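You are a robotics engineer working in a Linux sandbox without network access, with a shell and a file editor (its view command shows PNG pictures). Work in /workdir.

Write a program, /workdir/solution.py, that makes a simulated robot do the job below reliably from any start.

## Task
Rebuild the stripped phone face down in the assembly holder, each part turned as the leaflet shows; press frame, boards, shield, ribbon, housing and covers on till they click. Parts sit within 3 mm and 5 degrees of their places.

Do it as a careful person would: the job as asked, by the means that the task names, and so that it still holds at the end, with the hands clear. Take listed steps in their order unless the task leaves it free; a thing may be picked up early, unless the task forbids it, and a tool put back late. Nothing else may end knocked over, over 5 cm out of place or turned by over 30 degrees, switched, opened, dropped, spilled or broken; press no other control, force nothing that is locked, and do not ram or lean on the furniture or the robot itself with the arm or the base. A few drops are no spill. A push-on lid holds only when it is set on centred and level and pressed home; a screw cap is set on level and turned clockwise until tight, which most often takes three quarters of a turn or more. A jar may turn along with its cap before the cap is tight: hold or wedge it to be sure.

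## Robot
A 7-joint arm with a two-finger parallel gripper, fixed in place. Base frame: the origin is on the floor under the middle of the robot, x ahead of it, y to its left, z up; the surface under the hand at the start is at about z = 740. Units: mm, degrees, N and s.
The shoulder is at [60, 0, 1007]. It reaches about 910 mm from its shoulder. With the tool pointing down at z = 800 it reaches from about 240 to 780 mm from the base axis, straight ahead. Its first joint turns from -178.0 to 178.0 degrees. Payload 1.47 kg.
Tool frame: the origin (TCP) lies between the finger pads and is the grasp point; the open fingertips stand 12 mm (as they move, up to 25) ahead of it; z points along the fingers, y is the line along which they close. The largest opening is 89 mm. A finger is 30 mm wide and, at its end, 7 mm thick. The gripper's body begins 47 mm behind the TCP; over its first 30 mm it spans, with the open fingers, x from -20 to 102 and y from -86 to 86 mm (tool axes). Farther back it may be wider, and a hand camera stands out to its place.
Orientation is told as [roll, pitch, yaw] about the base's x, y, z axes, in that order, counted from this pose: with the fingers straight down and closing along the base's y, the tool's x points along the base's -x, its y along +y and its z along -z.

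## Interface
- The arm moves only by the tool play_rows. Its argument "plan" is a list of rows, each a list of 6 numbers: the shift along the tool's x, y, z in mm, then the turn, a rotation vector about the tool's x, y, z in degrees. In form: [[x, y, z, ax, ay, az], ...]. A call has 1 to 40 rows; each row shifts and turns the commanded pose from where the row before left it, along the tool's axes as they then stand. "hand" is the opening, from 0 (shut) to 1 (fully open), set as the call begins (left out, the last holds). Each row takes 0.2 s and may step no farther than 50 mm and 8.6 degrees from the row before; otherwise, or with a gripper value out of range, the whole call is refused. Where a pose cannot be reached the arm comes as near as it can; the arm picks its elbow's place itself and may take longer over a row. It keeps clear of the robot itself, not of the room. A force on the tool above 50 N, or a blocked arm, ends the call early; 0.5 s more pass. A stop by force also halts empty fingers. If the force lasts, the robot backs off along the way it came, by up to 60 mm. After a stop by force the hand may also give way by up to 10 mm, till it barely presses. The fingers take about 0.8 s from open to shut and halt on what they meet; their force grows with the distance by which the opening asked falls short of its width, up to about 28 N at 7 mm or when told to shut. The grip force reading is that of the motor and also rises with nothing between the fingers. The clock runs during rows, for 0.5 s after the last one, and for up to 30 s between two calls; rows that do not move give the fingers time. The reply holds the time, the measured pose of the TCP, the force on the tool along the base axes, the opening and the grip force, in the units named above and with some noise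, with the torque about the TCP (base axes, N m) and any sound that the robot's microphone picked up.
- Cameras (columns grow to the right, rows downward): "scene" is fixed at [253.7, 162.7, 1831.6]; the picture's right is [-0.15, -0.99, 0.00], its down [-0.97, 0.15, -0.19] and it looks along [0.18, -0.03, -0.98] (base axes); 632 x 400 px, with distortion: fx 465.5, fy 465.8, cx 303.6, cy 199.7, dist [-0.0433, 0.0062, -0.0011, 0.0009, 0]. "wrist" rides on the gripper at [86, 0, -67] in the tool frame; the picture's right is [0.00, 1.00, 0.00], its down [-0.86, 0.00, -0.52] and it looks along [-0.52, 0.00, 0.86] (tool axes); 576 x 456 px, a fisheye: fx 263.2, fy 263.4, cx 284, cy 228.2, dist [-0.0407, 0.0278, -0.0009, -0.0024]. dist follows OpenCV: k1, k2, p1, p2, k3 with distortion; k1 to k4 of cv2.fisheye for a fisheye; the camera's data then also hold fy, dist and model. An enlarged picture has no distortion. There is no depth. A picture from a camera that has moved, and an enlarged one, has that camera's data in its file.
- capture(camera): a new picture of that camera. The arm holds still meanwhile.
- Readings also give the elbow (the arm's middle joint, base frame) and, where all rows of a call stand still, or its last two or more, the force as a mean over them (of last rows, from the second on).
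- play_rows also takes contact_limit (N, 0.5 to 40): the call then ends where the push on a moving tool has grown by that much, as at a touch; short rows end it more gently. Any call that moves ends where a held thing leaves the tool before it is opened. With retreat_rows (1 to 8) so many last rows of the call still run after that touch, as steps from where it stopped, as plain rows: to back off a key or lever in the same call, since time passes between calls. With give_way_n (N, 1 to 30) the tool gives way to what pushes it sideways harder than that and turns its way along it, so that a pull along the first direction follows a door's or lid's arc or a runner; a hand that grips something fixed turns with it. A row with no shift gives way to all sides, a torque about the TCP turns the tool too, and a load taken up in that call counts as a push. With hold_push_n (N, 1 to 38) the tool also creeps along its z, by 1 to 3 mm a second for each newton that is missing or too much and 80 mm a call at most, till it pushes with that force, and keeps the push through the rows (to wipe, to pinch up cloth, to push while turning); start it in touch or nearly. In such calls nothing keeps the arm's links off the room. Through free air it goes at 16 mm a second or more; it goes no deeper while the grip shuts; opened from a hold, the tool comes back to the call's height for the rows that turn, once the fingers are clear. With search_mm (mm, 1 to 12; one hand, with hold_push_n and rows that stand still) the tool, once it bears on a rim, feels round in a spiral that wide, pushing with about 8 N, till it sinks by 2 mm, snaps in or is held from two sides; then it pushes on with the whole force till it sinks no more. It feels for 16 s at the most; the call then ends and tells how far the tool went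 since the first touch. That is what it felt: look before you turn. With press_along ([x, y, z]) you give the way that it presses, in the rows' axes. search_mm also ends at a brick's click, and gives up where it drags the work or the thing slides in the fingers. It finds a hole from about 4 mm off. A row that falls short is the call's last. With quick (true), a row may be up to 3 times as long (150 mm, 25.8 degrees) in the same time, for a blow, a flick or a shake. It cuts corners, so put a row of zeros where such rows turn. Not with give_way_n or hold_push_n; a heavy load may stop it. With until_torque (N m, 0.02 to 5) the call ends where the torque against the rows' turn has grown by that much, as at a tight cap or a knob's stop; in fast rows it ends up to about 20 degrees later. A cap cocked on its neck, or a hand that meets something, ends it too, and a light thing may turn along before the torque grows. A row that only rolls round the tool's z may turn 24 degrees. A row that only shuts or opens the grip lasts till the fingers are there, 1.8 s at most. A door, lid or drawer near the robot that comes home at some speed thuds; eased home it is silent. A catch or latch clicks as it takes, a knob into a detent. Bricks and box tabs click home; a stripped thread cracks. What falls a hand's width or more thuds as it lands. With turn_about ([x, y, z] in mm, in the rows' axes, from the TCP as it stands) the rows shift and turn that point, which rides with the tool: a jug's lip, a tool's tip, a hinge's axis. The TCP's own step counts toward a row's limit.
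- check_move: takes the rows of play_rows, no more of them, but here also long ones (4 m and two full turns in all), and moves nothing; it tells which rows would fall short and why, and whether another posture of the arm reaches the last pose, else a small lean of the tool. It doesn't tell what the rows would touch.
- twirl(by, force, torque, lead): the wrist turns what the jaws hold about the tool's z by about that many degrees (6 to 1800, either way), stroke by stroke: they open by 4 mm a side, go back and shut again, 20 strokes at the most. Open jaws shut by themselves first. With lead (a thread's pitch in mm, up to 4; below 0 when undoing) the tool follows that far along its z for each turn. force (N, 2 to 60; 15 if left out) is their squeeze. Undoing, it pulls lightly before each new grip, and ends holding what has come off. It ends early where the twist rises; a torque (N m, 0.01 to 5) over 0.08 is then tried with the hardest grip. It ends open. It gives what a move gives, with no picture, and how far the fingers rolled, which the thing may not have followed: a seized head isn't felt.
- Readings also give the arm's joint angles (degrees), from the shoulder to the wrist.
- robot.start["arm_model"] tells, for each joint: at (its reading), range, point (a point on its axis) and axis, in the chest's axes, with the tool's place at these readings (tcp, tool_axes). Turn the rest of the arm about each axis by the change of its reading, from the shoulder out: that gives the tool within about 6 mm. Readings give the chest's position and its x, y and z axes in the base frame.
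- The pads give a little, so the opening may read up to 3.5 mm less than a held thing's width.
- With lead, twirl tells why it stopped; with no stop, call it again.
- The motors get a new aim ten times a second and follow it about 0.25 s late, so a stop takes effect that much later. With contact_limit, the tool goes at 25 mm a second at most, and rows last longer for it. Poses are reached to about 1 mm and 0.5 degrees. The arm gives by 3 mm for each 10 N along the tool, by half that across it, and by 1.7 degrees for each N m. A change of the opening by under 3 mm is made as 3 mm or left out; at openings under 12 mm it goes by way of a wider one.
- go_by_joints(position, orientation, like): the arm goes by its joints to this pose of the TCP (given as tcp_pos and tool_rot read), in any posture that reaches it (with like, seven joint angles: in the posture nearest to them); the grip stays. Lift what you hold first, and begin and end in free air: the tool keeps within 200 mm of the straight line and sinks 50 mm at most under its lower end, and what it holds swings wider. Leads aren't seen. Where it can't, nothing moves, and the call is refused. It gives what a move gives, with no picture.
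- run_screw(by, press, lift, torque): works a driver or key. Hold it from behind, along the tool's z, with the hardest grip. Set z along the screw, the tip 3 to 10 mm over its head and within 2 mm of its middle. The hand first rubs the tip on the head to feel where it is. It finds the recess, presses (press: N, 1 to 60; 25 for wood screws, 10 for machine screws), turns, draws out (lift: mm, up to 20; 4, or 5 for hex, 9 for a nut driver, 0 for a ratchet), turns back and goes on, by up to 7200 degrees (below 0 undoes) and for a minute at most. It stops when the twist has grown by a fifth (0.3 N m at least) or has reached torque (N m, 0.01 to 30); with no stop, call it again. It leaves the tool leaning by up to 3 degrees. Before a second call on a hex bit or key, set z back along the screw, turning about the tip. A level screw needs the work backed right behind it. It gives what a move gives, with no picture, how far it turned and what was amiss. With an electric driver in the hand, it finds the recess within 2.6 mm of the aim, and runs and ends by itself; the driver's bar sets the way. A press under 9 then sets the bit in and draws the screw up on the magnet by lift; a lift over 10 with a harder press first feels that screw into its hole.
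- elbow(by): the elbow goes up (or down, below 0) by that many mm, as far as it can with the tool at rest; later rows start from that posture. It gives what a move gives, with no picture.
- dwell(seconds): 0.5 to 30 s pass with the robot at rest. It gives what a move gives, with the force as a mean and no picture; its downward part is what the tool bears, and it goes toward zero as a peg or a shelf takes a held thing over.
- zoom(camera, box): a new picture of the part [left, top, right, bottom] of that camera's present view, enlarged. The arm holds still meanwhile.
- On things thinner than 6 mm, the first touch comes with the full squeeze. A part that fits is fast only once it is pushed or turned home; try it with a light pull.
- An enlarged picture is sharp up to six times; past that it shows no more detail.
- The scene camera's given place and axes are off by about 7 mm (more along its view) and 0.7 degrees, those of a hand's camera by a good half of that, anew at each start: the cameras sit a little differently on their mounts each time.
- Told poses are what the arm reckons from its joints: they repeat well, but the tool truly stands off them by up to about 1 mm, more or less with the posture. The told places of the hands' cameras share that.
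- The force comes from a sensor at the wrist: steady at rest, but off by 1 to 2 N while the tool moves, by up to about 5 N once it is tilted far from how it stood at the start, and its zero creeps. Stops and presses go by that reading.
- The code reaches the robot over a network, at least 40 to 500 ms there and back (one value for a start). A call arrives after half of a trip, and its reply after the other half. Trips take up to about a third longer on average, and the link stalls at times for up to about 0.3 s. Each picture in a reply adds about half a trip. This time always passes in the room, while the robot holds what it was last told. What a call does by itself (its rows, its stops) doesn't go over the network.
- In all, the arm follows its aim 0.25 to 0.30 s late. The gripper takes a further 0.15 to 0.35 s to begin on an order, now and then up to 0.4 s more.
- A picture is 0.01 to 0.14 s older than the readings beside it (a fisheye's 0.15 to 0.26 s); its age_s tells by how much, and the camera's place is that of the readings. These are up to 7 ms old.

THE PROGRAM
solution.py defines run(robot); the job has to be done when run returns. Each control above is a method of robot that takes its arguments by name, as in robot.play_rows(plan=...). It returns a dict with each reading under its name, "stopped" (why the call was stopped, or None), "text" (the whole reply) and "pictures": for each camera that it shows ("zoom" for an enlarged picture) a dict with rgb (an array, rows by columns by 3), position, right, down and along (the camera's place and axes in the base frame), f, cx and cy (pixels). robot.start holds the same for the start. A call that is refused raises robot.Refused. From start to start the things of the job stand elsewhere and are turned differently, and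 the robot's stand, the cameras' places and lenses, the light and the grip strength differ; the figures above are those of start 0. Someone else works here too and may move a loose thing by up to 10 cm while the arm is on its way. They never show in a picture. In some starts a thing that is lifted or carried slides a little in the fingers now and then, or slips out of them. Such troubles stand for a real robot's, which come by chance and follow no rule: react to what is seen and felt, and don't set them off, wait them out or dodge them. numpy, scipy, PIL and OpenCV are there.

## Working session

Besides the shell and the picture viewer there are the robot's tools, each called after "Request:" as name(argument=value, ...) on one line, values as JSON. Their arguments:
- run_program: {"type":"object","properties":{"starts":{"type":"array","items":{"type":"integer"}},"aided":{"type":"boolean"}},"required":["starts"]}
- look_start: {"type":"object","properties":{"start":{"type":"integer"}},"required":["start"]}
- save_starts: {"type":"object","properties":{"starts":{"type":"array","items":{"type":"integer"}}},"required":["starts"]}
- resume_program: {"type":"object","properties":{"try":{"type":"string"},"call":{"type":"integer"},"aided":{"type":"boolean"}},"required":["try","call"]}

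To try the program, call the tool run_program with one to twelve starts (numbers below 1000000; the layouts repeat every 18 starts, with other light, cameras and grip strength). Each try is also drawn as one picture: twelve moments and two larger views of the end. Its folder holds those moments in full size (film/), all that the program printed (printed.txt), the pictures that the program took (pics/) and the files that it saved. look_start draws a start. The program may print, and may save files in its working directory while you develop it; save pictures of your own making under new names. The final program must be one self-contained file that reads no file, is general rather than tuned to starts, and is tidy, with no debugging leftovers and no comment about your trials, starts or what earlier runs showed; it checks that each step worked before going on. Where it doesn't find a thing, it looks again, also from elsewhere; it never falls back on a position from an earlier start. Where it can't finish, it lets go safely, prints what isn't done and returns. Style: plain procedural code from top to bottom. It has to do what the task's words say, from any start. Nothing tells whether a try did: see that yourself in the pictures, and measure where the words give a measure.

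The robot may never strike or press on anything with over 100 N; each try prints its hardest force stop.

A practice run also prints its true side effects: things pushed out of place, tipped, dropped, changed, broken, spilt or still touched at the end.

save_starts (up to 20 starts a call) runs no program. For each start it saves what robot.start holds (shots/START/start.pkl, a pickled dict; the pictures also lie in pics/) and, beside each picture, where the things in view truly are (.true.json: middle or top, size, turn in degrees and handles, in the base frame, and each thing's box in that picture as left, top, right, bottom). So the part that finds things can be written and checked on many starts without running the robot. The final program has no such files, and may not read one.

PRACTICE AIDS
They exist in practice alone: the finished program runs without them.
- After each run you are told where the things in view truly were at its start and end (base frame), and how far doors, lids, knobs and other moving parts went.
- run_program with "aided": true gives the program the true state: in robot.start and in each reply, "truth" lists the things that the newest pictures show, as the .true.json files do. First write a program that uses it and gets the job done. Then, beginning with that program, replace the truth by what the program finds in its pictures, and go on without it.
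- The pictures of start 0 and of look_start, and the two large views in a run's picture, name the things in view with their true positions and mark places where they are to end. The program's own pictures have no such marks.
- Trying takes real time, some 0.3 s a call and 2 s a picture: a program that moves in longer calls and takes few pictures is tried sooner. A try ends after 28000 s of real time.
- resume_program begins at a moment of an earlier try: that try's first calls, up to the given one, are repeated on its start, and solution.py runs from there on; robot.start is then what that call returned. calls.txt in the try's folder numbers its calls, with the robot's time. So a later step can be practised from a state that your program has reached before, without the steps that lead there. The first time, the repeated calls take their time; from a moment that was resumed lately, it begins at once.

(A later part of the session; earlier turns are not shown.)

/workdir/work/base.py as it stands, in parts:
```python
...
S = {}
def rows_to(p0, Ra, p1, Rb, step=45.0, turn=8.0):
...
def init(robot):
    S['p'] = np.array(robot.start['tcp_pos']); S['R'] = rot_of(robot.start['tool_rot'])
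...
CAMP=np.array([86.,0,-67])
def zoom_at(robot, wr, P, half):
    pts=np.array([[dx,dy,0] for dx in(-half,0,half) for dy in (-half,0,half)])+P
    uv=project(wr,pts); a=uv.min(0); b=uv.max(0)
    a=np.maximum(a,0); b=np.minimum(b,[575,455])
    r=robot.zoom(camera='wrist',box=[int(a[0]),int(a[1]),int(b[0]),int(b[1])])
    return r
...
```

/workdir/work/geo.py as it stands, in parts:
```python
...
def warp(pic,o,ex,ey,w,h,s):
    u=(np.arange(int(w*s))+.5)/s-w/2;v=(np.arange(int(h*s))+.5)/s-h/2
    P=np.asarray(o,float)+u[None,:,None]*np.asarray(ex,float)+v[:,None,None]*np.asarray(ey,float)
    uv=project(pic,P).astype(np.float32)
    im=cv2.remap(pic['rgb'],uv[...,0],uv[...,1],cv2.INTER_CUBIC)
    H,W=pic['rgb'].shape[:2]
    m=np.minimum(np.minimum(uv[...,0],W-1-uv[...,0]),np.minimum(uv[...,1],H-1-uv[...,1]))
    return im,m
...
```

```bash
cd /workdir && cat > work/arm.py <<'E'
import numpy as np, pickle
from scipy.spatial.transform import Rotation as Rot
R0 = np.diag([-1.0, 1.0, -1.0])
def rot_of(rpy): return Rot.from_euler('xyz', rpy, degrees=True).as_matrix() @ R0
def make(start):
    m=start['arm_model']
    return dict(at=np.array(m['at']),rng=np.array(m['range']),pt=np.array(m['point'])+start['chest position'],ax=np.array(m['axis'])/np.linalg.norm(m['axis'],axis=1)[:,None],tcp=np.array(m['tcp'])+start['chest position'],R=np.array(m['tool_axes']).T)
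def fk(A,q):
    R=np.eye(3);t=np.zeros(3);pts=[];axs=[]
    for i in range(7):
        pts.append(R@A['pt'][i]+t);axs.append(R@A['ax'][i])
        Q=Rot.from_rotvec(A['ax'][i]*np.radians(q[i]-A['at'][i])).as_matrix()
        t=t+R@(A['pt'][i]-Q@A['pt'][i]);R=R@Q
    p=R@A['tcp']+t;pts=np.array(pts);axs=np.array(axs)
    J=np.vstack([np.cross(axs,p-pts).T,axs.T])
    return p,R@A['R'],J,pts
def ik(A,p,R,q0,it=100):
    q=np.array(q0,float)
    for _ in range(it):
        pp,RR,J,_=fk(A,q)
        e=np.r_[p-pp,300*Rot.from_matrix(R@RR.T).as_rotvec()]
        if np.linalg.norm(e)<0.01:break
        J=J*np.r_[1,1,1,300,300,300][:,None]
        dq=np.degrees(J.T@np.linalg.solve(J@J.T+100*np.eye(6),e));dq*=min(1,10/abs(dq).max())
        q=np.clip(q+dq,A['rng'][:,0],A['rng'][:,1])
    return q,np.linalg.norm(e)
E
python3 - <<'E'
import sys;sys.path.insert(0,'work')
from arm import *
import json
np.set_printoptions(precision=1,suppress=True,linewidth=200)
s=pickle.load(open('shots/0/start.pkl','rb'));A=make(s)
p,R,J,pts=fk(A,[0]*7);print(p,R,pts,J[3:].T)
print(fk(A,[118.2, -56.4, -93.7, 113.9, -59.7, 74.2, -133.3])[:2])
for i in range(18):
    s=pickle.load(open(f'shots/{i}/start.pkl','rb'))
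    t={}
    for c in ('scene','wrist'):
        for th in json.load(open(f'/workdir/shots/{i}/pics/000_{c}.true.json'))['things']: t[th['name']]=th
    d={n:np.hypot(th['centre'][0]-60,th['centre'][1]) for n,th in t.items()}
    n=max(d,key=d.get);m=min(d,key=d.get)
    print(i,s['joint angles'],'far',n,round(d[n]),'near',m,round(d[m]))
for y in (0,180):
  for P in ([500,60,770],[430,458,770],[137,594,770],[337,-416,770],[300,0,770],[760,100,770]):
    az=np.degrees(np.arctan2(P[1],P[0]-60))
    print(y,P,*ik(A,np.array(P),rot_of([0,0,y]),[az,30,0,90,0,60,az] if y else [az-90,56,113,119,-50,90,-145]))
E
```

```text
[ -41.1    0.  1889.2] [[-1. -0.  0.]
 [ 0. -1.  0.]
 [ 0.  0.  1.]] [[  59.9   -0.1 1006.9]
 [  59.9   -0.1 1006.9]
 [  59.9   -0.1 1299.9]
 [ 112.4   -0.1 1299.9]
 [  34.9   -0.1 1642.4]
 [  34.9   -0.1 1642.4]
 [ -41.1   -0.1 1739.4]] [[ 0.  0.  1.]
 [-0.  1.  0.]
 [ 0.  0.  1.]
 [ 0.  1.  0.]
 [ 0. -0.  1.]
 [-0.  1. -0.]
 [ 0.  0.  1.]]
(array([556.1,  64.7, 863.2]), array([[-1.,  0., -0.],
       [ 0.,  1.,  0.],
       [ 0., -0., -1.]]))
0 [88.2, -56.3, -67.2, 119.1, -50.1, 90.6, -145.5] far large camera module 599 near white pouch battery 316
1 [-94.4, -51.1, 65.4, 124.0, 45.3, 85.2, 134.7] far pocketed middle frame 598 near silver shield can 281
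2 [91.9, -41.9, -60.4, 117.3, -35.5, 87.2, -138.6] far pocketed middle frame 616 near white pouch battery 316
3 [93.2, -34.0, -58.5, 118.5, -28.8, 82.1, -135.8] far pocketed middle frame 599 near silver shield can 436
4 [75.1, -2.3, 1.8, 102.7, 0.1, 79.6, -103.2] far pocketed middle frame 680 near twin lens cover 396
5 [70.1, -19.2, -36.8, 120.2, -11.8, 75.7, -142.2] far steel blue back plate 749 near twin lens cover 400
6 [64.9, -18.7, 1.1, 120.7, 0.3, 78.1, -114.1] far pocketed middle frame 695 near twin lens cover 424
7 [-46.2, -8.5, 16.8, 105.7, 2.5, 82.4, 150.2] far pocketed middle frame 578 near white pouch battery 308
8 [-40.6, -13.1, 6.5, 111.5, 1.4, 81.6, 145.4] far pocketed middle frame 638 near twin lens cover 250
9 [75.1, -21.2, 1.9, 118.1, 0.7, 83.2, -103.2] far pocketed middle frame 694 near white pouch battery 403
10 [66.6, 4.4, 3.4, 92.0, -0.3, 83.6, -109.9] far pocketed middle frame 665 near white pouch battery 364
11 [59.8, -17.9, 3.3, 123.8, 1.0, 74.0, -117.3] far yellow port brush 679 near black inner housing 355
12 [69.8, -34.5, -32.5, 121.6, -17.7, 88.5, -137.4] far copper backed screen 691 near twin lens cover 516
13 [21.7, 1.2, 8.6, 111.1, -0.3, 67.6, -149.6] far pocketed middle frame 638 near white pouch battery 403
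14 [95.7, -32.9, -61.2, 121.1, -29.2, 77.8, -134.3] far steel blue back plate 500 near twin lens cover 305
15 [22.5, 1.6, 8.9, 111.8, -0.3, 66.6, -148.4] far large teal circuit board 683 near copper backed screen 482
16 [-29.3, 0.8, -3.4, 106.5, 0.0, 72.8, 147.3] far pocketed middle frame 585 near twin lens cover 365
17 [-45.0, -15.4, 21.2, 120.6, 5.8, 73.8, 153.8] far pocketed middle frame 518 near blue selfie camera 262
0 [500, 60, 770] [ -66.7   60.2   79.1  128.2  -71.3   64.1 -125.7] 0.004092230354403536
0 [430, 458, 770] [  3.2  62.   64.6  94.4 -61.2  65.6 -95.2] 0.0004624486644203092
0 [137, 594, 770] [ 38.2  60.   60.4  91.8 -57.1  63.7 -66. ] 9.676786202627164e-05
0 [337, -416, 770] [-124.6   90.2   91.6  115.2  -89.6   91.5 -175. ] 75.33071993816945
0 [300, 0, 770] [-116.4   66.2   96.4  168.   -78.6   68.  -129.2] 0.005712915786797822
0 [760, 100, 770] [ -14.6   79.1   65.2   46.   -64.6   80.5 -153.1] 0.002628836669076918
180 [500, 60, 770] [  7.8  15.7  -0.  134.3  -0.   30.    7.8] 0.0021942036121250343
180 [430, 458, 770] [51.1 37.2 -0.  98.7 -0.  44.1 51.1] 0.00014272482034438002
180 [137, 594, 770] [82.6 38.9 -0.  95.7  0.  45.4 82.6] 0.0001207322177518225
180 [337, -416, 770] [-56.3  23.6   0.  121.8  -0.   34.6 -56.3] 0.000862250305169129
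180 [300, 0, 770] [ -0.  -18.1   0.  175.1  -0.   23.    0. ] 0.0038353682053903705
180 [760, 100, 770] [ 8.1 64.4 -0.  49.7  0.  65.9  8.1] 0.00700027411349387
```

```bash
cd /workdir && cat work/base.py > solution.py; cat >> solution.py <<'E'
def mv(robot,p,rpy,tag='',tail=0,step=45.,**kw):
    p=np.array(p,float);R=rot_of(rpy)
    rows=rows_to(S['p'],S['R'],p,R,step)+[[0]*6]*tail
    r=robot.play_rows(plan=rows,**kw);S['p'],S['R']=p,R
    er=np.degrees(Rot.from_matrix(rot_of(r['tool_rot'])@R.T).as_rotvec())
    print(tag,np.round(p,1),'err',np.round(r['tcp_pos']-p,1),np.round(er,1),r['joint angles'],r['t'],r['ft_force'],r['stopped'] or '')
    return r
def run(robot):
    init(robot)
    np.set_printoptions(suppress=True)
    r=robot.go_by_joints(position=[450,0,960],orientation=[0,0,180],like=[0,10,0,110,0,50,0])
    print(r['text'])
    S['p']=np.array([450.,0,960]);S['R']=rot_of([0,0,180])
    Y=[0,0,180]
    for p in ([430,458,860],[500,60,860],[500,-310,860],[310,0,830],[500,60,860]): mv(robot,p,Y,'far')
    for k in range(3):
        mv(robot,[500,60,820],Y,'down'); mv(robot,[500,60,820],Y,'still'); mv(robot,[500,60,830],Y,'up')
    for k in range(12): mv(robot,[500,60,829-k],Y,'step')
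    for k in range(10): mv(robot,[500+.25*(k+1),60,818],Y,'x')
    for k in range(10): mv(robot,[502.5,60+.25*(k+1),818],Y,'y')
    for k in range(8):
        p=np.array([500+.25*k,60-.25*k,818.])
        R=rot_of(Y)
        rows=rows_to(S['p'],R,p+[0,0,8],R)+rows_to(p+[0,0,8],R,p,R,4)+[[0]*6]
        r=robot.play_rows(plan=rows);S['p']=p
        print('hop',p,np.round(r['tcp_pos']-p,1),r['tool_rot'])
E
```

```text
(no output)
```

Request:
run_program(starts=[0,1])

```text
start 0: the program ran to its end; ended at 76 s after 55 calls; force stops 0; side effects: none; picture: runs/006_start0/film.png
truly, at the start (base frame, mm): copper backed screen middle [428.0, 358.0, 754.0], turned -92.0 degrees; large camera module middle [623.0, 205.0, 756.0], turned -105.0 degrees; gold camera module middle [611.0, 162.0, 756.0], turned -105.0 degrees; blue selfie camera middle [378.0, 92.0, 743.0], turned 2.0 degrees; red ear speaker middle [571.0, 173.0, 755.0], turned -105.0 degrees; round vibration motor middle [542.0, 227.0, 755.0], turned -105.0 degrees; black loudspeaker middle [502.0, 238.0, 756.0], turned -105.0 degrees; yellow headphone jack middle [530.0, 184.0, 756.0], turned -105.0 degrees; white pouch battery middle [360.0, -98.0, 755.0], turned -71.0 degrees; pocketed middle frame middle [431.0, 458.0, 756.0], turned -92.0 degrees; large teal circuit board middle [487.0, -35.0, 754.0], turned -71.0 degrees; small teal port board middle [440.0, -51.0, 755.0], turned -71.0 degrees; silver shield can middle [490.0, 195.0, 754.0], turned -105.0 degrees; orange ribbon link middle [481.0, -84.0, 753.0], turned -71.0 degrees; black inner housing middle [516.0, -210.0, 752.0], turned -89.0 degrees; steel blue back plate middle [517.0, -310.0, 754.0], turned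 -89.0 degrees
truly, at the end (base frame, mm): copper backed screen middle [428.0, 358.0, 754.0], turned -92.0 degrees; large camera module middle [623.0, 205.0, 756.0], turned -105.0 degrees; gold camera module middle [611.0, 162.0, 756.0], turned -105.0 degrees; blue selfie camera middle [378.0, 92.0, 743.0], turned 2.0 degrees; red ear speaker middle [571.0, 173.0, 755.0], turned -105.0 degrees; round vibration motor middle [542.0, 227.0, 755.0], turned -105.0 degrees; black loudspeaker middle [502.0, 238.0, 756.0], turned -105.0 degrees; yellow headphone jack middle [530.0, 184.0, 756.0], turned -105.0 degrees; white pouch battery middle [360.0, -98.0, 755.0], turned -71.0 degrees; pocketed middle frame middle [431.0, 458.0, 756.0], turned -92.0 degrees; large teal circuit board middle [487.0, -35.0, 754.0], turned -71.0 degrees; small teal port board middle [440.0, -51.0, 755.0], turned -71.0 degrees; silver shield can middle [490.0, 195.0, 754.0], turned -105.0 degrees; orange ribbon link middle [481.0, -84.0, 753.0], turned -71.0 degrees; black inner housing middle [516.0, -210.0, 752.0], turned -89.0 degrees; steel blue back plate middle [517.0, -310.0, 754.0], turned -89.0 degrees
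-0.6, 0.2] 
x [501.2  60.  818. ] err [-0.1 -0.6 -0.2] [-0.1  0.   0. ] [-7.1, 9.4, 14.7, 133.1, -4.0, 37.9, 10.6] 45.3 [0.3, -0.4, 0.1] 
x [501.5  60.  818. ] err [-0.3 -0.6 -0.2] [-0.1  0.   0. ] [-7.1, 9.4, 14.7, 133.1, -4.0, 37.9, 10.6] 46.6 [0.1, -0.5, 0.2] 
x [501.8  60.  818. ] err [ 0.4 -1.   0. ] [-0.1  0.   0. ] [-7.1, 9.6, 14.7, 132.9, -4.0, 38.0, 10.6] 47.7 [0.1, -0.2, 0.4] 
x [502.  60. 818.] err [ 0.2 -1.   0. ] [-0.1  0.   0. ] [-7.1, 9.6, 14.7, 132.9, -4.0, 37.9, 10.6] 48.8 [0.2, -0.4, 0.4] 
x [502.2  60.  818. ] err [-0.1 -1.   0. ] [-0.1  0.   0. ] [-7.1, 9.6, 14.7, 132.9, -4.0, 37.9, 10.6] 49.9 [0.1, -0.3, 0.5] 
x [502.5  60.  818. ] err [-0.3 -1.   0. ] [-0.1  0.   0. ] [-7.1, 9.6, 14.7, 132.9, -4.0, 37.9, 10.6] 51.0 [0.2, -0.4, 0.5] 
y [502.5  60.2 818. ] err [-0.2 -0.2 -0.1] [-0.1  0.   0. ] [-7.0, 9.6, 14.7, 132.8, -4.0, 38.0, 10.8] 52.0 [0.2, -0.3, 0.3] 
y [502.5  60.5 818. ] err [-0.2 -0.6 -0.1] [-0.1  0.   0. ] [-7.0, 9.6, 14.7, 132.8, -4.0, 38.0, 10.8] 53.1 [0.2, -0.2, 0.4] 
y [502.5  60.8 818. ] err [-0.2 -0.9 -0.1] [-0.1  0.   0. ] [-7.0, 9.6, 14.7, 132.8, -4.0, 38.0, 10.8] 54.2 [0.4, -0.1, 0.5] 
y [502.5  61.  818. ] err [-0.2 -1.1 -0.1] [-0.1  0.   0. ] [-7.0, 9.6, 14.7, 132.8, -4.0, 38.0, 10.8] 55.3 [0.2, -0.1, 0.3] 
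y [502.5  61.2 818. ] err [-0.2 -1.4 -0.1] [-0.1  0.   0. ] [-7.0, 9.6, 14.7, 132.8, -4.0, 38.0, 10.8] 56.4 [0.2, -0.2, 0.4] 
y [502.5  61.5 818. ] err [ 0.  -0.4  0. ] [-0.1  0.   0. ] [-6.9, 9.7, 14.8, 132.8, -4.1, 38.0, 10.9] 57.5 [0.0, -0.4, 0.6] 
y [502.5  61.8 818. ] err [ 0.  -0.8  0. ] [-0.1  0.   0. ] [-6.9, 9.7, 14.8, 132.8, -4.1, 38.0, 10.9] 58.5 [0.1, -0.4, 0.4] 
y [502.5  62.  818. ] err [ 0. -1.  0.] [-0.1  0.   0. ] [-6.9, 9.7, 14.8, 132.8, -4.1, 38.0, 10.9] 59.7 [0.0, -0.4, 0.4] 
y [502.5  62.2 818. ] err [ 0.  -1.2  0. ] [-0.1  0.   0. ] [-6.9, 9.7, 14.8, 132.8, -4.1, 38.0, 10.9] 60.8 [0.0, -0.3, 0.3] 
y [502.5  62.5 818. ] err [ 0.  -1.5  0. ] [-0.1  0.   0. ] [-6.9, 9.7, 14.8, 132.8, -4.1, 38.0, 10.9] 61.9 [0.0, -0.4, 0.4] 
hop [500.  60. 818.] [ 0.1 -1.2  0. ] [0.1, 0.0, 180.0]
hop [500.25  59.75 818.  ] [ 0.2 -1.1  0.6] [0.1, 0.0, 180.0]
hop [500.5  59.5 818. ] [-0.1 -0.9  0.1] [0.1, 0.0, 180.0]
hop [500.75  59.25 818.  ] [ 0.4 -0.9 -0.2] [0.1, 0.0, 180.0]
hop [501.  59. 818.] [ 0.5 -0.9 -0.3] [0.1, 0.0, 180.0]
hop [501.25  58.75 818.  ] [ 0.1 -0.5 -0.3] [0.1, 0.0, 180.0]
hop [501.5  58.5 818. ] [ 0.1 -0.4  0.4] [0.1, 0.0, 180.0]
hop [501.75  58.25 818.  ] [ 0.1 -0.4  0.2] [0.1, 0.0, 180.0]

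start 1: the program ran to its end; ended at 60 s after 55 calls; force stops 0; side effects: none; picture: runs/006_start1/film.png
truly, at the start (base frame, mm): copper backed screen middle [530.0, 261.0, 754.0], turned -94.0 degrees; large camera module middle [437.0, 166.0, 756.0], turned -76.0 degrees; gold camera module middle [447.0, 124.0, 756.0], turned -76.0 degrees; blue selfie camera middle [376.0, -27.0, 753.0], turned -85.0 degrees; red ear speaker middle [406.0, 114.0, 755.0], turned -76.0 degrees; round vibration motor middle [355.0, 147.0, 755.0], turned -76.0 degrees; black loudspeaker middle [314.0, 137.0, 756.0], turned -76.0 degrees; yellow headphone jack middle [365.0, 104.0, 756.0], turned -76.0 degrees; white pouch battery middle [379.0, -163.0, 755.0], turned -77.0 degrees; pocketed middle frame middle [537.0, 361.0, 756.0], turned -94.0 degrees; large teal circuit board middle [513.0, -114.0, 754.0], turned -77.0 degrees; small teal port board middle [464.0, -125.0, 755.0], turned -77.0 degrees; silver shield can middle [325.0, 94.0, 754.0], turned -76.0 degrees; orange ribbon link middle [501.0, -162.0, 753.0], turned -77.0 degrees; black inner housing middle [467.0, -274.0, 752.0], turned -96.0 degrees; steel blue back plate middle [457.0, -373.0, 754.0], turned -96.0 degrees
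truly, at the end (base frame, mm): copper backed screen middle [530.0, 261.0, 754.0], turned -94.0 degrees; large camera module middle [437.0, 166.0, 756.0], turned -76.0 degrees; gold camera module middle [447.0, 124.0, 756.0], turned -76.0 degrees; red ear speaker middle [406.0, 114.0, 755.0], turned -76.0 degrees; round vibration motor middle [355.0, 147.0, 755.0], turned -76.0 degrees; black loudspeaker middle [314.0, 137.0, 756.0], turned -76.0 degrees; yellow headphone jack middle [365.0, 104.0, 756.0], turned -76.0 degrees; white pouch battery middle [379.0, -163.0, 755.0], turned -77.0 degrees; pocketed middle frame middle [537.0, 361.0, 756.0], turned -94.0 degrees; large teal circuit board middle [513.0, -114.0, 754.0], turned -77.0 degrees; small teal port board middle [464.0, -125.0, 755.0], turned -77.0 degrees; silver shield can middle [325.0, 94.0, 754.0], turned -76.0 degrees; orange ribbon link middle [501.0, -162.0, 753.0], turned -77.0 degrees; black inner housing middle [467.0, -274.0, 752.0], turned -96.0 degrees; steel blue back plate middle [457.0, -373.0, 754.0], turned -96.0 degrees; twin lens cover middle [275.0, 105.0, 755.0], turned -76.0 degrees
 
x [501.2  60.  818. ] err [-0.1 -0.3 -0.1] [-0.1  0.   0. ] [-7.3, 9.4, 15.0, 133.1, -4.2, 37.9, 10.8] 36.7 [0.1, 0.2, 0.0] 
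x [501.5  60.  818. ] err [-0.4 -0.3 -0.1] [-0.1  0.   0. ] [-7.3, 9.4, 15.0, 133.1, -4.2, 37.9, 10.8] 37.5 [-0.1, 0.0, 0.1] 
x [501.8  60.  818. ] err [-0.6 -0.3 -0.1] [-0.1  0.   0. ] [-7.3, 9.4, 15.0, 133.1, -4.2, 37.9, 10.8] 38.3 [-0.1, 0.2, -0.1] 
x [502.  60. 818.] err [-0.1  0.1 -0.1] [-0.1  0.   0. ] [-7.2, 9.6, 15.0, 132.8, -4.2, 38.0, 10.9] 39.1 [0.0, 0.0, 0.1] 
x [502.2  60.  818. ] err [-0.2  0.  -0.1] [-0.1  0.   0. ] [-7.2, 9.6, 15.0, 132.8, -4.2, 38.0, 10.8] 40.0 [0.0, 0.1, 0.1] 
x [502.5  60.  818. ] err [ 0.  -1.  -0.1] [-0.1  0.   0. ] [-7.3, 9.6, 14.9, 132.8, -4.2, 38.0, 10.7] 40.8 [-0.1, 0.1, 0.1] 
y [502.5  60.2 818. ] err [ 0.  -1.  -0.1] [-0.1  0.   0. ] [-7.3, 9.6, 14.9, 132.8, -4.2, 38.0, 10.7] 41.6 [-0.1, 0.0, 0.1] 
y [502.5  60.5 818. ] err [-0.5 -0.3  0.1] [-0.1  0.   0. ] [-7.2, 9.6, 15.0, 132.9, -4.2, 38.0, 10.9] 42.4 [-0.1, -0.2, 0.1] 
y [502.5  60.8 818. ] err [-0.4 -0.8  0.1] [-0.1  0.   0. ] [-7.2, 9.6, 15.0, 132.9, -4.2, 38.0, 10.8] 43.2 [0.2, 0.0, 0.2] 
y [502.5  61.  818. ] err [-0.4 -1.   0.1] [-0.1  0.   0. ] [-7.2, 9.6, 15.0, 132.8, -4.2, 38.0, 10.8] 44.0 [0.0, 0.0, 0.1] 
y [502.5  61.2 818. ] err [-0.5 -1.2  0.1] [-0.1  0.   0. ] [-7.2, 9.6, 15.0, 132.9, -4.2, 38.0, 10.8] 44.8 [0.0, 0.0, 0.1] 
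y [502.5  61.5 818. ] err [-0.4 -1.5  0.1] [-0.1  0.   0. ] [-7.2, 9.6, 15.0, 132.9, -4.2, 38.0, 10.8] 45.6 [0.0, -0.1, 0.2] 
y [502.5  61.8 818. ] err [ 0.3 -0.2  0. ] [-0.1  0.   0. ] [-7.1, 9.7, 15.0, 132.7, -4.3, 38.0, 11.1] 46.4 [-0.1, -0.2, 0.2] 
y [502.5  62.  818. ] err [ 0.3 -0.7  0. ] [-0.1  0.   0. ] [-7.1, 9.7, 15.0, 132.7, -4.3, 38.0, 11.0] 47.3 [-0.1, 0.0, 0.1] 
y [502.5  62.2 818. ] err [ 0.3 -1.   0. ] [-0.1  0.   0. ] [-7.1, 9.7, 15.0, 132.7, -4.3, 38.0, 11.0] 48.1 [-0.1, -0.1, 0.3] 
y [502.5  62.5 818. ] err [ 0.3 -1.2  0. ] [-0.1  0.   0. ] [-7.1, 9.7, 15.0, 132.7, -4.3, 38.0, 11.0] 48.9 [-0.1, -0.1, 0.0] 
hop [500.  60. 818.] [-0.3 -1.4  0.5] [0.1, 0.0, -180.0]
hop [500.25  59.75 818.  ] [-0.2 -1.   0.5] [0.1, 0.0, -180.0]
hop [500.5  59.5 818. ] [ 0.1 -0.4  0.2] [0.1, 0.0, -180.0]
hop [500.75  59.25 818.  ] [ 0.4 -0.8  0.5] [0.1, 0.0, -180.0]
hop [501.  59. 818.] [-0.2 -1.   0.4] [0.1, 0.0, -180.0]
hop [501.25  58.75 818.  ] [ 0.2 -0.4  0.8] [0.1, 0.0, -180.0]
hop [501.5  58.5 818. ] [ 0.2 -0.7 -0.2] [0.1, 0.0, -180.0]
hop [501.75  58.25 818.  ] [ 0.4 -0.1  0.2] [0.1, 0.0, -180.0]
```

```bash
cd /workdir; ls runs; cat runs/006_start0/printed.txt
```

```text
002_start0
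003_start0
004_start0
005_start0
006_start0
006_start1
t: 3.8
tcp_pos: [450.0, -0.5, 959.5]
tool_rot: [-0.3, -0.1, 180.0]
ft_force: [-0.4, 0.0, 0.2]
wrist_torque: [0.0, -0.06, 0.01]
opening: 88.9
finger_force: 0.1
joint angles: [0.5, -14.6, -0.7, 133.5, 0.1, 61.3, -0.2]
elbow: [37.0, -1.3, 1304.0]
chest position: [-0.1, -0.1, 1006.9]
chest axes: [[1.0, 0.0, 0.0], [0.0, 1.0, 0.0], [0.0, 0.0, 1.0]]
far [430. 458. 860.] err [ 0.4 -0.2 -0.4] [-0.2  0.1 -0.2] [32.7, 30.9, 22.2, 95.4, -13.5, 56.6, 59.7] 6.9 [0.7, -0.1, 0.4] 
far [500.  60. 860.] err [ 0.1 -0.5 -0.6] [0.1 0.  0. ] [-1.0, 4.0, 8.7, 131.5, -0.7, 44.6, 8.2] 9.5 [0.0, -0.4, 0.2] 
far [ 500. -310.  860.] err [0.3 0.1 0.2] [0.  0.1 0. ] [-26.5, 20.1, -9.4, 109.6, 4.1, 50.7, -38.0] 12.2 [0.0, -0.2, 0.3] 
far [310.   0. 830.] err [-0.4 -0.9 -0.4] [-0.2  0.   0. ] [-7.6, -32.0, 9.3, 170.6, 7.1, 41.3, -5.1] 15.0 [0.0, 0.1, -0.1] 
far [500.  60. 860.] err [ 1.4 -0.7 -0.4] [-0.1  0.2  0. ] [-7.7, 4.4, 15.5, 131.0, -1.8, 45.0, 9.0] 16.9 [0.3, -0.2, 0.2] 
down [500.  60. 820.] err [ 0.8 -0.2  0.7] [-0.1  0.1  0. ] [-7.3, 9.0, 15.0, 133.0, -3.8, 38.4, 10.6] 18.1 [0.3, -0.4, -0.3] 
still [500.  60. 820.] err [ 0.5 -0.3  0.5] [-0.1  0.   0. ] [-7.3, 8.9, 15.0, 133.2, -3.8, 38.3, 10.6] 19.1 [0.3, -0.4, 0.2] 
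up [500.  60. 830.] err [-0.3 -0.6 -0.1] [ 0.   0.  -0.1] [-7.4, 7.6, 15.1, 132.9, -3.2, 39.7, 10.1] 20.2 [0.2, -0.3, 0.1] 
down [500.  60. 820.] err [ 0.9 -0.5  0.2] [-0.1  0.1  0. ] [-7.2, 9.1, 14.9, 133.1, -3.8, 38.3, 10.6] 21.3 [0.0, -0.3, 0.6] 
still [500.  60. 820.] err [ 0.8 -0.6  0.2] [-0.1  0.   0. ] [-7.2, 9.0, 14.9, 133.1, -3.8, 38.2, 10.6] 22.4 [0.0, -0.4, 0.4] 
up [500.  60. 830.] err [ 0.  -0.7  0.4] [ 0.   0.  -0.1] [-7.3, 7.6, 15.1, 132.9, -3.1, 39.8, 10.1] 23.5 [0.3, -0.1, 0.0] 
down [500.  60. 820.] err [ 0.6 -0.6  0.6] [-0.1  0.1  0. ] [-7.2, 9.0, 14.9, 133.1, -3.8, 38.3, 10.5] 24.6 [0.2, -0.1, -0.1] 
still [500.  60. 820.] err [ 0.7 -0.6  0.4] [-0.1  0.   0. ] [-7.2, 9.0, 14.9, 133.1, -3.8, 38.2, 10.6] 25.7 [0.2, -0.3, 0.0] 
up [500.  60. 830.] err [-0.2 -0.8  0.5] [ 0.   0.  -0.1] [-7.3, 7.6, 15.0, 132.9, -3.1, 39.8, 10.1] 26.8 [-0.2, -0.3, 0.3] 
step [500.  60. 829.] err [ 0.5 -0.7  0.1] [-0.1  0.   0. ] [-7.2, 7.8, 15.0, 132.9, -3.2, 39.7, 10.1] 27.9 [0.3, -0.3, 0.1] 
step [500.  60. 828.] err [ 0.4 -0.5  0. ] [-0.1  0.   0. ] [-7.2, 8.0, 14.9, 132.9, -3.3, 39.5, 10.2] 29.0 [0.1, -0.1, 0.5] 
step [500.  60. 827.] err [ 0.5 -0.5 -0.1] [-0.1  0.   0. ] [-7.2, 8.1, 14.9, 132.9, -3.4, 39.3, 10.2] 30.1 [0.0, -0.4, 0.3] 
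step [500.  60. 826.] err [ 0.6 -0.6  0. ] [-0.1  0.   0. ] [-7.2, 8.2, 14.9, 133.0, -3.4, 39.2, 10.3] 31.2 [0.0, -0.3, 0.2] 
step [500.  60. 825.] err [ 0.4 -0.7 -0.2] [-0.1  0.   0. ] [-7.2, 8.4, 14.9, 133.0, -3.5, 39.0, 10.3] 32.2 [-0.1, 0.0, 0.2] 
step [500.  60. 824.] err [ 0.4 -0.5  0. ] [-0.1  0.   0. ] [-7.2, 8.5, 14.9, 133.1, -3.5, 38.8, 10.4] 33.4 [-0.3, 0.0, 0.3] 
step [500.  60. 823.] err [ 0.2 -0.4 -0.1] [-0.1  0.   0. ] [-7.2, 8.6, 14.9, 133.1, -3.6, 38.7, 10.4] 34.5 [0.1, -0.1, 0.4] 
step [500.  60. 822.] err [ 0.3 -0.6 -0.2] [-0.1  0.   0. ] [-7.1, 8.8, 14.8, 133.1, -3.7, 38.5, 10.4] 35.5 [-0.2, -0.3, 0.3] 
step [500.  60. 821.] err [ 0.  -0.6 -0.2] [-0.1  0.   0. ] [-7.1, 8.9, 14.8, 133.2, -3.7, 38.3, 10.5] 36.6 [0.1, -0.4, -0.1] 
step [500.  60. 820.] err [ 0.2 -0.6 -0.1] [-0.1  0.   0. ] [-7.1, 9.0, 14.8, 133.2, -3.8, 38.2, 10.5] 37.7 [0.1, -0.5, 0.2] 
step [500.  60. 819.] err [ 0.2 -0.6  0.1] [-0.1  0.   0. ] [-7.1, 9.1, 14.8, 133.3, -3.9, 38.0, 10.6] 38.8 [0.1, -0.7, 0.2] 
step [500.  60. 818.] err [ 0.3 -0.7  0. ] [-0.1  0.  -0.1] [-7.1, 9.3, 14.8, 133.3, -3.9, 37.8, 10.6] 39.9 [0.5, -0.5, 0.3] 
x [500.2  60.  818. ] err [-0.1 -0.8  0. ] [-0.1  0.   0. ] [-7.1, 9.3, 14.8, 133.3, -3.9, 37.8, 10.6] 41.0 [0.5, -0.6, 0.3] 
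x [500.5  60.  818. ] err [ 0.7 -0.7 -0.2] [-0.1  0.   0. ] [-7.1, 9.4, 14.7, 133.1, -4.0, 37.9, 10.6] 42.1 [0.2, -0.4, 0.2] 
x [500.8  60.  818. ] err [ 0.4 -0.6 -0.2] [-0.1  0.   0. ] [-7.1, 9.4, 14.7, 133.1, -4.0, 37.9, 10.6] 43.1 [0.3, -0.3, 0.1] 
x [501.  60. 818.] err [ 0.2 -0.6 -0.2] [-0.1  0.   0. ] [-7.1, 9.4, 14.7, 133.1, -4.0, 37.9, 10.6] 44.3 [0.2, -0.6, 0.2] 
x [501.2  60.  818. ] err [-0.1 -0.6 -0.2] [-0.1  0.   0. ] [-7.1, 9.4, 14.7, 133.1, -4.0, 37.9, 10.6] 45.3 [0.3, -0.4, 0.1] 
x [501.5  60.  818. ] err [-0.3 -0.6 -0.2] [-0.1  0.   0. ] [-7.1, 9.4, 14.7, 133.1, -4.0, 37.9, 10.6] 46.6 [0.1, -0.5, 0.2] 
x [501.8  60.  818. ] err [ 0.4 -1.   0. ] [-0.1  0.   0. ] [-7.1, 9.6, 14.7, 132.9, -4.0, 38.0, 10.6] 47.7 [0.1, -0.2, 0.4] 
x [502.  60. 818.] err [ 0.2 -1.   0. ] [-0.1  0.   0. ] [-7.1, 9.6, 14.7, 132.9, -4.0, 37.9, 10.6] 48.8 [0.2, -0.4, 0.4] 
x [502.2  60.  818. ] err [-0.1 -1.   0. ] [-0.1  0.   0. ] [-7.1, 9.6, 14.7, 132.9, -4.0, 37.9, 10.6] 49.9 [0.1, -0.3, 0.5] 
x [502.5  60.  818. ] err [-0.3 -1.   0. ] [-0.1  0.   0. ] [-7.1, 9.6, 14.7, 132.9, -4.0, 37.9, 10.6] 51.0 [0.2, -0.4, 0.5] 
y [502.5  60.2 818. ] err [-0.2 -0.2 -0.1] [-0.1  0.   0. ] [-7.0, 9.6, 14.7, 132.8, -4.0, 38.0, 10.8] 52.0 [0.2, -0.3, 0.3] 
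y [502.5  60.5 818. ] err [-0.2 -0.6 -0.1] [-0.1  0.   0. ] [-7.0, 9.6, 14.7, 132.8, -4.0, 38.0, 10.8] 53.1 [0.2, -0.2, 0.4] 
y [502.5  60.8 818. ] err [-0.2 -0.9 -0.1] [-0.1  0.   0. ] [-7.0, 9.6, 14.7, 132.8, -4.0, 38.0, 10.8] 54.2 [0.4, -0.1, 0.5] 
y [502.5  61.  818. ] err [-0.2 -1.1 -0.1] [-0.1  0.   0. ] [-7.0, 9.6, 14.7, 132.8, -4.0, 38.0, 10.8] 55.3 [0.2, -0.1, 0.3] 
y [502.5  61.2 818. ] err [-0.2 -1.4 -0.1] [-0.1  0.   0. ] [-7.0, 9.6, 14.7, 132.8, -4.0, 38.0, 10.8] 56.4 [0.2, -0.2, 0.4] 
y [502.5  61.5 818. ] err [ 0.  -0.4  0. ] [-0.1  0.   0. ] [-6.9, 9.7, 14.8, 132.8, -4.1, 38.0, 10.9] 57.5 [0.0, -0.4, 0.6] 
y [502.5  61.8 818. ] err [ 0.  -0.8  0. ] [-0.1  0.   0. ] [-6.9, 9.7, 14.8, 132.8, -4.1, 38.0, 10.9] 58.5 [0.1, -0.4, 0.4] 
y [502.5  62.  818. ] err [ 0. -1.  0.] [-0.1  0.   0. ] [-6.9, 9.7, 14.8, 132.8, -4.1, 38.0, 10.9] 59.7 [0.0, -0.4, 0.4] 
y [502.5  62.2 818. ] err [ 0.  -1.2  0. ] [-0.1  0.   0. ] [-6.9, 9.7, 14.8, 132.8, -4.1, 38.0, 10.9] 60.8 [0.0, -0.3, 0.3] 
y [502.5  62.5 818. ] err [ 0.  -1.5  0. ] [-0.1  0.   0. ] [-6.9, 9.7, 14.8, 132.8, -4.1, 38.0, 10.9] 61.9 [0.0, -0.4, 0.4] 
hop [500.  60. 818.] [ 0.1 -1.2  0. ] [0.1, 0.0, 180.0]
hop [500.25  59.75 818.  ] [ 0.2 -1.1  0.6] [0.1, 0.0, 180.0]
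hop [500.5  59.5 818. ] [-0.1 -0.9  0.1] [0.1, 0.0, 180.0]
hop [500.75  59.25 818.  ] [ 0.4 -0.9 -0.2] [0.1, 0.0, 180.0]
hop [501.  59. 818.] [ 0.5 -0.9 -0.3] [0.1, 0.0, 180.0]
hop [501.25  58.75 818.  ] [ 0.1 -0.5 -0.3] [0.1, 0.0, 180.0]
hop [501.5  58.5 818. ] [ 0.1 -0.4  0.4] [0.1, 0.0, 180.0]
hop [501.75  58.25 818.  ] [ 0.1 -0.4  0.2] [0.1, 0.0, 180.0]
```

```bash
cd /workdir && cat work/base.py > solution.py; cat >> solution.py <<'E'
def mv(robot,p,rpy,tail=1,step=45.,**kw):
    p=np.array(p,float);R=rot_of(rpy)
    rows=rows_to(S['p'],S['R'],p,R,step)+[[0]*6]*tail
    r=robot.play_rows(plan=rows,**kw);S['p'],S['R']=p,R
    if np.linalg.norm(r['tcp_pos']-p)>3:
        print('SHORT',p,rpy,r['tcp_pos'],r['joint angles'],r['stopped']);S['p']=np.array(r['tcp_pos']);S['R']=rot_of(r['tool_rot'])
    return r
def run(robot):
    init(robot)
    np.set_printoptions(suppress=True)
    r=robot.go_by_joints(position=[450,0,960],orientation=[0,0,180],like=[0,10,0,110,0,50,0])
    S['p']=np.array(r['tcp_pos']);S['R']=rot_of(r['tool_rot'])
    out={}
    groups=[('holder',[495,68,755],[([535,68,755],52),([455,68,755],52)]),
            ('smallA',[580,192,755],[([617,184,755],30),([557,202,755],36)]),
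            ('smallB',[490,215,755],[([510,205,755],38),([451,229,755],24)]),
            ('screen',[428,358,755],[([465,358,755],42),([392,358,755],42)]),
            ('frame',[431,458,755],[([472,458,755],38),([388,458,755],38)]),
            ('circ',[470,-55,755],[([487,-35,755],26),([440,-51,755],22),([481,-84,755],46)]),
            ('batt',[375,-98,755],[([360,-98,755],45)]),
            ('housing',[516,-210,755],[([552,-210,755],42),([480,-210,755],42)]),
            ('plate',[517,-310,755],[([552,-310,755],42),([480,-310,755],42)])]
    for name,P,targets in groups:
        P=np.array(P,float)
        for k,(psi,hor,ver) in enumerate([(180,10,150),(70,105,122),(180,105,122),(290,105,122)]):
            if name=='batt' and k==0: hor=45
            R=rot_of([0,0,psi]);C=P+R[:,0]*hor+[0,0,ver]
            r=mv(robot,C-R@CAMP,[0,0,psi])
            wr=robot.capture(camera='wrist')['pictures']['wrist'];wr['tcp']=r['tcp_pos'];wr['rot']=r['tool_rot'];wr['q']=r['joint angles']
            out[name,k]=[wr]+[zoom_at(robot,wr,np.array(Q,float),h)['pictures']['zoom'] for Q,h in targets]
    pickle.dump(out, open('looks.pkl', 'wb'))
E
```

```text
(no output)
```

Request:
run_program(starts=[0], aided=true)

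```text
start 0: the program ran to its end; ended at 201 s after 145 calls; force stops 0; side effects: none; picture: runs/007_start0/film.png
truly, at the start (base frame, mm): copper backed screen middle [428.0, 358.0, 754.0], turned -92.0 degrees; large camera module middle [623.0, 205.0, 756.0], turned -105.0 degrees; gold camera module middle [611.0, 162.0, 756.0], turned -105.0 degrees; blue selfie camera middle [378.0, 92.0, 743.0], turned 2.0 degrees; red ear speaker middle [571.0, 173.0, 755.0], turned -105.0 degrees; round vibration motor middle [542.0, 227.0, 755.0], turned -105.0 degrees; black loudspeaker middle [502.0, 238.0, 756.0], turned -105.0 degrees; yellow headphone jack middle [530.0, 184.0, 756.0], turned -105.0 degrees; white pouch battery middle [360.0, -98.0, 755.0], turned -71.0 degrees; pocketed middle frame middle [431.0, 458.0, 756.0], turned -92.0 degrees; large teal circuit board middle [487.0, -35.0, 754.0], turned -71.0 degrees; small teal port board middle [440.0, -51.0, 755.0], turned -71.0 degrees; silver shield can middle [490.0, 195.0, 754.0], turned -105.0 degrees; orange ribbon link middle [481.0, -84.0, 753.0], turned -71.0 degrees; black inner housing middle [516.0, -210.0, 752.0], turned -89.0 degrees; steel blue back plate middle [517.0, -310.0, 754.0], turned -89.0 degrees
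truly, at the end (base frame, mm): copper backed screen middle [428.0, 358.0, 754.0], turned -92.0 degrees; large camera module middle [623.0, 205.0, 756.0], turned -105.0 degrees; gold camera module middle [611.0, 162.0, 756.0], turned -105.0 degrees; red ear speaker middle [571.0, 173.0, 755.0], turned -105.0 degrees; black loudspeaker middle [502.0, 238.0, 756.0], turned -105.0 degrees; white pouch battery middle [360.0, -98.0, 755.0], turned -71.0 degrees; pocketed middle frame middle [431.0, 458.0, 756.0], turned -92.0 degrees; large teal circuit board middle [487.0, -35.0, 754.0], turned -71.0 degrees; small teal port board middle [440.0, -51.0, 755.0], turned -71.0 degrees; silver shield can middle [490.0, 195.0, 754.0], turned -105.0 degrees; orange ribbon link middle [481.0, -84.0, 753.0], turned -71.0 degrees; black inner housing middle [516.0, -210.0, 752.0], turned -89.0 degrees; steel blue back plate middle [517.0, -310.0, 754.0], turned -89.0 degrees; twin lens cover middle [451.0, 229.0, 755.0], turned -105.0 degrees; wide parts rest middle [517.0, -260.0, 746.0], turned -89.0 degrees; circuit rest middle [418.0, -78.0, 746.0], turned -71.0 degrees
```

```bash
cd /workdir && cat > work/ba.py <<'E'
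import sys;sys.path.insert(0,'work')
from geo import *
import pickle
from scipy.spatial.transform import Rotation as Rot
from scipy.optimize import least_squares
np.set_printoptions(precision=3,suppress=True,linewidth=200)
L=pickle.load(open('runs/007_start0/looks.pkl','rb'))
G={'holder':[495,68,750],'smallA':[580,192,757],'smallB':[490,215,756],'screen':[428,358,755],'frame':[431,458,757],'circ':[470,-55,754],'batt':[360,-98,758],'housing':[516,-210,754],'plate':[517,-310,754]}
sift=cv2.SIFT_create(contrastThreshold=0.02)
M=[]
s=6
for g,o in G.items():
    F={}
    for k in range(4):
        pts=[];des=[];rays=[]
        for p in L[g,k][1:]:
            im,m=warp(p,o,[1,0,0],[0,1,0],200,200,s)
            kp,d=sift.detectAndCompute(cv2.cvtColor(im,cv2.COLOR_RGB2GRAY),(m>10).astype(np.uint8))
            if d is None: continue
            P=np.array([[ (q.pt[0]-.25+.5)/s-100,(q.pt[1]-.25+.5)/s-100,0] for q in kp])+o
            ok=np.array([q.size<12 for q in kp])
            pts.append(P[ok]);des.append(d[ok])
        F[k]=(np.vstack(pts),np.vstack(des))
    for a in range(4):
        for b in range(a+1,4):
            if min(len(F[a][0]),len(F[b][0]))<3: continue
            ms=cv2.BFMatcher().knnMatch(F[a][1],F[b][1],k=2)
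            A=[];B=[]
            for m,n in ms:
                if m.distance<.7*n.distance and np.linalg.norm(F[a][0][m.queryIdx]-F[b][0][m.trainIdx])<18:
                    A.append(F[a][0][m.queryIdx]);B.append(F[b][0][m.trainIdx])
            if len(A): M.append((g,a,b,np.array(A),np.array(B)))
            print(g,a,b,len(A),end='; ')
    print()
pickle.dump(M,open('work/matches.pkl','wb'))
def cam(p,x):
    R=np.stack([p['right'],p['down'],p['along']],1)
    U,_,V=np.linalg.svd(R);R=U@V
    return p['position']+R@x[:3],R@Rot.from_rotvec(np.radians(x[3:6])).as_matrix()@R.T
def res(x,detail=False):
    out=[]
    for g,a,b,A,B in M:
        pa,pb=L[g,a][0],L[g,b][0]
        ca,Qa=cam(pa,x);cb,Qb=cam(pb,x)
        da=(A-pa['position'])@Qa.T;db=(B-pb['position'])@Qb.T
        n=np.cross(da,db);n/=np.linalg.norm(n,axis=1)[:,None]
        e=n@(cb-ca);out.append(e)
        if detail:
            t=(np.cross(cb-ca,db)*n).sum(1)/np.linalg.norm(np.cross(da,db),axis=1)
            X=ca+da*t[:,None]
            print(g,a,b,len(e),'med',np.median(e).round(2),'mad',np.median(abs(e-np.median(e))).round(3),'z',np.median(X[:,2]).round(2))
    return np.concatenate(out)
r=least_squares(res,np.zeros(6),loss='soft_l1',f_scale=.1)
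print(r.x);res(r.x,True)
E
python3 work/ba.py
```

```text
holder 0 1 75; holder 0 2 86; holder 0 3 71; holder 1 2 74; holder 1 3 99; holder 2 3 68; 
smallA 0 1 22; smallA 0 2 13; smallA 0 3 8; smallA 1 2 10; smallA 1 3 5; smallA 2 3 12; 
smallB 0 1 11; smallB 0 2 23; smallB 0 3 9; smallB 1 2 27; smallB 1 3 18; smallB 2 3 26; 
screen 0 1 60; screen 0 2 73; screen 0 3 70; screen 1 2 90; screen 1 3 81; screen 2 3 60; 
frame 0 1 39; frame 0 2 54; frame 0 3 37; frame 1 2 59; frame 1 3 55; frame 2 3 59; 
circ 0 1 238; circ 0 2 193; circ 0 3 233; circ 1 2 180; circ 1 3 209; circ 2 3 190; 
batt 0 1 231; batt 0 2 208; batt 0 3 190; batt 1 2 269; batt 1 3 215; batt 2 3 177; 
housing 0 1 7; housing 0 2 10; housing 0 3 1; housing 1 2 14; housing 1 3 9; housing 2 3 7; 
plate 0 1 29; plate 0 2 27; plate 0 3 38; plate 1 2 51; plate 1 3 61; plate 2 3 43; 
[  0.893   8.295 -22.859  -0.258  -0.241  -0.401]
holder 0 1 75 med -0.0 mad 0.016 z 764.27
holder 0 2 86 med 0.1 mad 0.027 z 764.13
holder 0 3 71 med -0.03 mad 0.03 z 763.88
holder 1 2 74 med 0.02 mad 0.017 z 764.15
holder 1 3 99 med 0.08 mad 0.023 z 764.07
holder 2 3 68 med -0.06 mad 0.041 z 764.08
smallA 0 1 22 med 3.74 mad 3.278 z 772.41
smallA 0 2 13 med -0.02 mad 1.057 z 771.69
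smallA 0 3 8 med -0.38 mad 0.966 z 770.43
smallA 1 2 10 med -0.28 mad 3.402 z 770.76
smallA 1 3 5 med 0.06 mad 1.856 z 773.08
smallA 2 3 12 med -1.94 mad 2.706 z 776.11
smallB 0 1 11 med -0.6 mad 2.872 z 773.18
smallB 0 2 23 med 0.6 mad 1.586 z 772.64
smallB 0 3 9 med -3.01 mad 2.792 z 778.37
smallB 1 2 27 med -0.07 mad 1.503 z 771.13
smallB 1 3 18 med -0.21 mad 3.198 z 770.43
smallB 2 3 26 med 1.01 mad 2.625 z 772.67
screen 0 1 60 med 0.09 mad 0.039 z 769.32
screen 0 2 73 med 0.06 mad 0.03 z 768.48
screen 0 3 70 med -0.06 mad 0.06 z 769.09
screen 1 2 90 med -0.2 mad 0.041 z 769.01
screen 1 3 81 med 0.09 mad 0.026 z 769.18
screen 2 3 60 med 0.2 mad 0.059 z 768.83
frame 0 1 39 med 0.05 mad 0.055 z 771.37
frame 0 2 54 med 0.2 mad 0.047 z 770.0
frame 0 3 37 med -0.26 mad 0.05 z 770.18
frame 1 2 59 med -0.28 mad 0.059 z 770.77
frame 1 3 55 med 0.32 mad 0.048 z 770.79
frame 2 3 59 med 0.03 mad 0.045 z 770.27
circ 0 1 238 med -0.09 mad 0.049 z 768.31
circ 0 2 193 med -0.16 mad 0.07 z 768.68
circ 0 3 233 med 0.15 mad 0.07 z 768.85
circ 1 2 180 med -0.01 mad 0.043 z 768.43
circ 1 3 209 med -0.15 mad 0.046 z 768.62
circ 2 3 190 med 0.12 mad 0.058 z 768.64
batt 0 1 231 med 0.13 mad 0.039 z 772.66
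batt 0 2 208 med 0.02 mad 0.035 z 771.91
batt 0 3 190 med -0.12 mad 0.028 z 772.32
batt 1 2 269 med -0.09 mad 0.024 z 772.44
batt 1 3 215 med 0.21 mad 0.032 z 772.39
batt 2 3 177 med 0.0 mad 0.047 z 772.19
housing 0 1 7 med 0.02 mad 0.044 z 769.1
housing 0 2 10 med 0.03 mad 0.082 z 768.57
housing 0 3 1 med -0.04 mad 0.0 z 768.37
housing 1 2 14 med 0.0 mad 4.281 z 777.61
housing 1 3 9 med 0.28 mad 0.097 z 768.81
housing 2 3 7 med 0.1 mad 0.017 z 768.43
plate 0 1 29 med -0.04 mad 0.038 z 768.46
plate 0 2 27 med -0.17 mad 0.021 z 768.55
plate 0 3 38 med -0.13 mad 0.037 z 768.36
plate 1 2 51 med -0.16 mad 0.023 z 768.6
plate 1 3 61 med -0.14 mad 0.029 z 768.39
plate 2 3 43 med -0.29 mad 0.013 z 768.42
```

```bash
cd /workdir && cat > work/ds.py <<'E'
import sys;sys.path.insert(0,'work')
from geo import *
import pickle
from scipy.spatial.transform import Rotation as Rot
np.set_printoptions(precision=3,suppress=True,linewidth=200)
L=pickle.load(open('runs/007_start0/looks.pkl','rb'))
X0=np.array([0.893,8.295,-22.859,-0.258,-0.241,-0.401]);X0[:3]-=14.25*np.array([0,.5189,-.8549])
def fix(p,x=X0):
    R=np.stack([p['right'],p['down'],p['along']],1)
    U,_,V=np.linalg.svd(R);R=U@V
    q=dict(p);q['position']=p['position']+R@x[:3];R=R@Rot.from_rotvec(np.radians(x[3:6])).as_matrix()
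    q['right'],q['down'],q['along']=R.T
    return q
D={k:[fix(p) for p in v] for k,v in L.items()}
def ortho(ps,o,yaw,w,h,s):
    c,sn=np.cos(np.radians(yaw)),np.sin(np.radians(yaw))
    out=None
    for p in ps:
        im,m=warp(p,o,[c,sn,0],[sn,-c,0],w,h,s)
        if 'dist' in p: m=np.minimum(m,.5)
        if out is None: out=np.zeros_like(im);best=np.zeros(m.shape)
        k=m>best;out[k]=im[k];best[k]=m[k]
    return out
def grid(im,w,h,s,step=10):
    im=im.copy()
    for x in np.arange(-100,101,step):
        u=int((x+w/2)*s);v=int((h/2-x)*s)
        if 0<=u<im.shape[1]: cv2.line(im,(u,0),(u,12),(255,0,255),1);cv2.putText(im,str(x),(u+2,22),0,.4,(255,0,255))
        if 0<=v<im.shape[0]: cv2.line(im,(0,v),(12,v),(255,0,255),1);cv2.putText(im,str(x),(14,v+4),0,.4,(255,0,255))
    return im
def save(n,im): cv2.imwrite(n,im[...,::-1])
E
python3 - <<'E'
import sys;sys.path.insert(0,'work')
from ds import *
print(X0)
s=10
a=grid(ortho(D['frame',0],[431,458,757],-92,80,150,s),80,150,s)
b=grid(ortho(D['frame',2],[431,458,757],-92,80,150,s),80,150,s)
save('work/t.png',np.hstack([a,b]))
E
```

```text
[  0.893   0.901 -10.677  -0.258  -0.241  -0.401]
```

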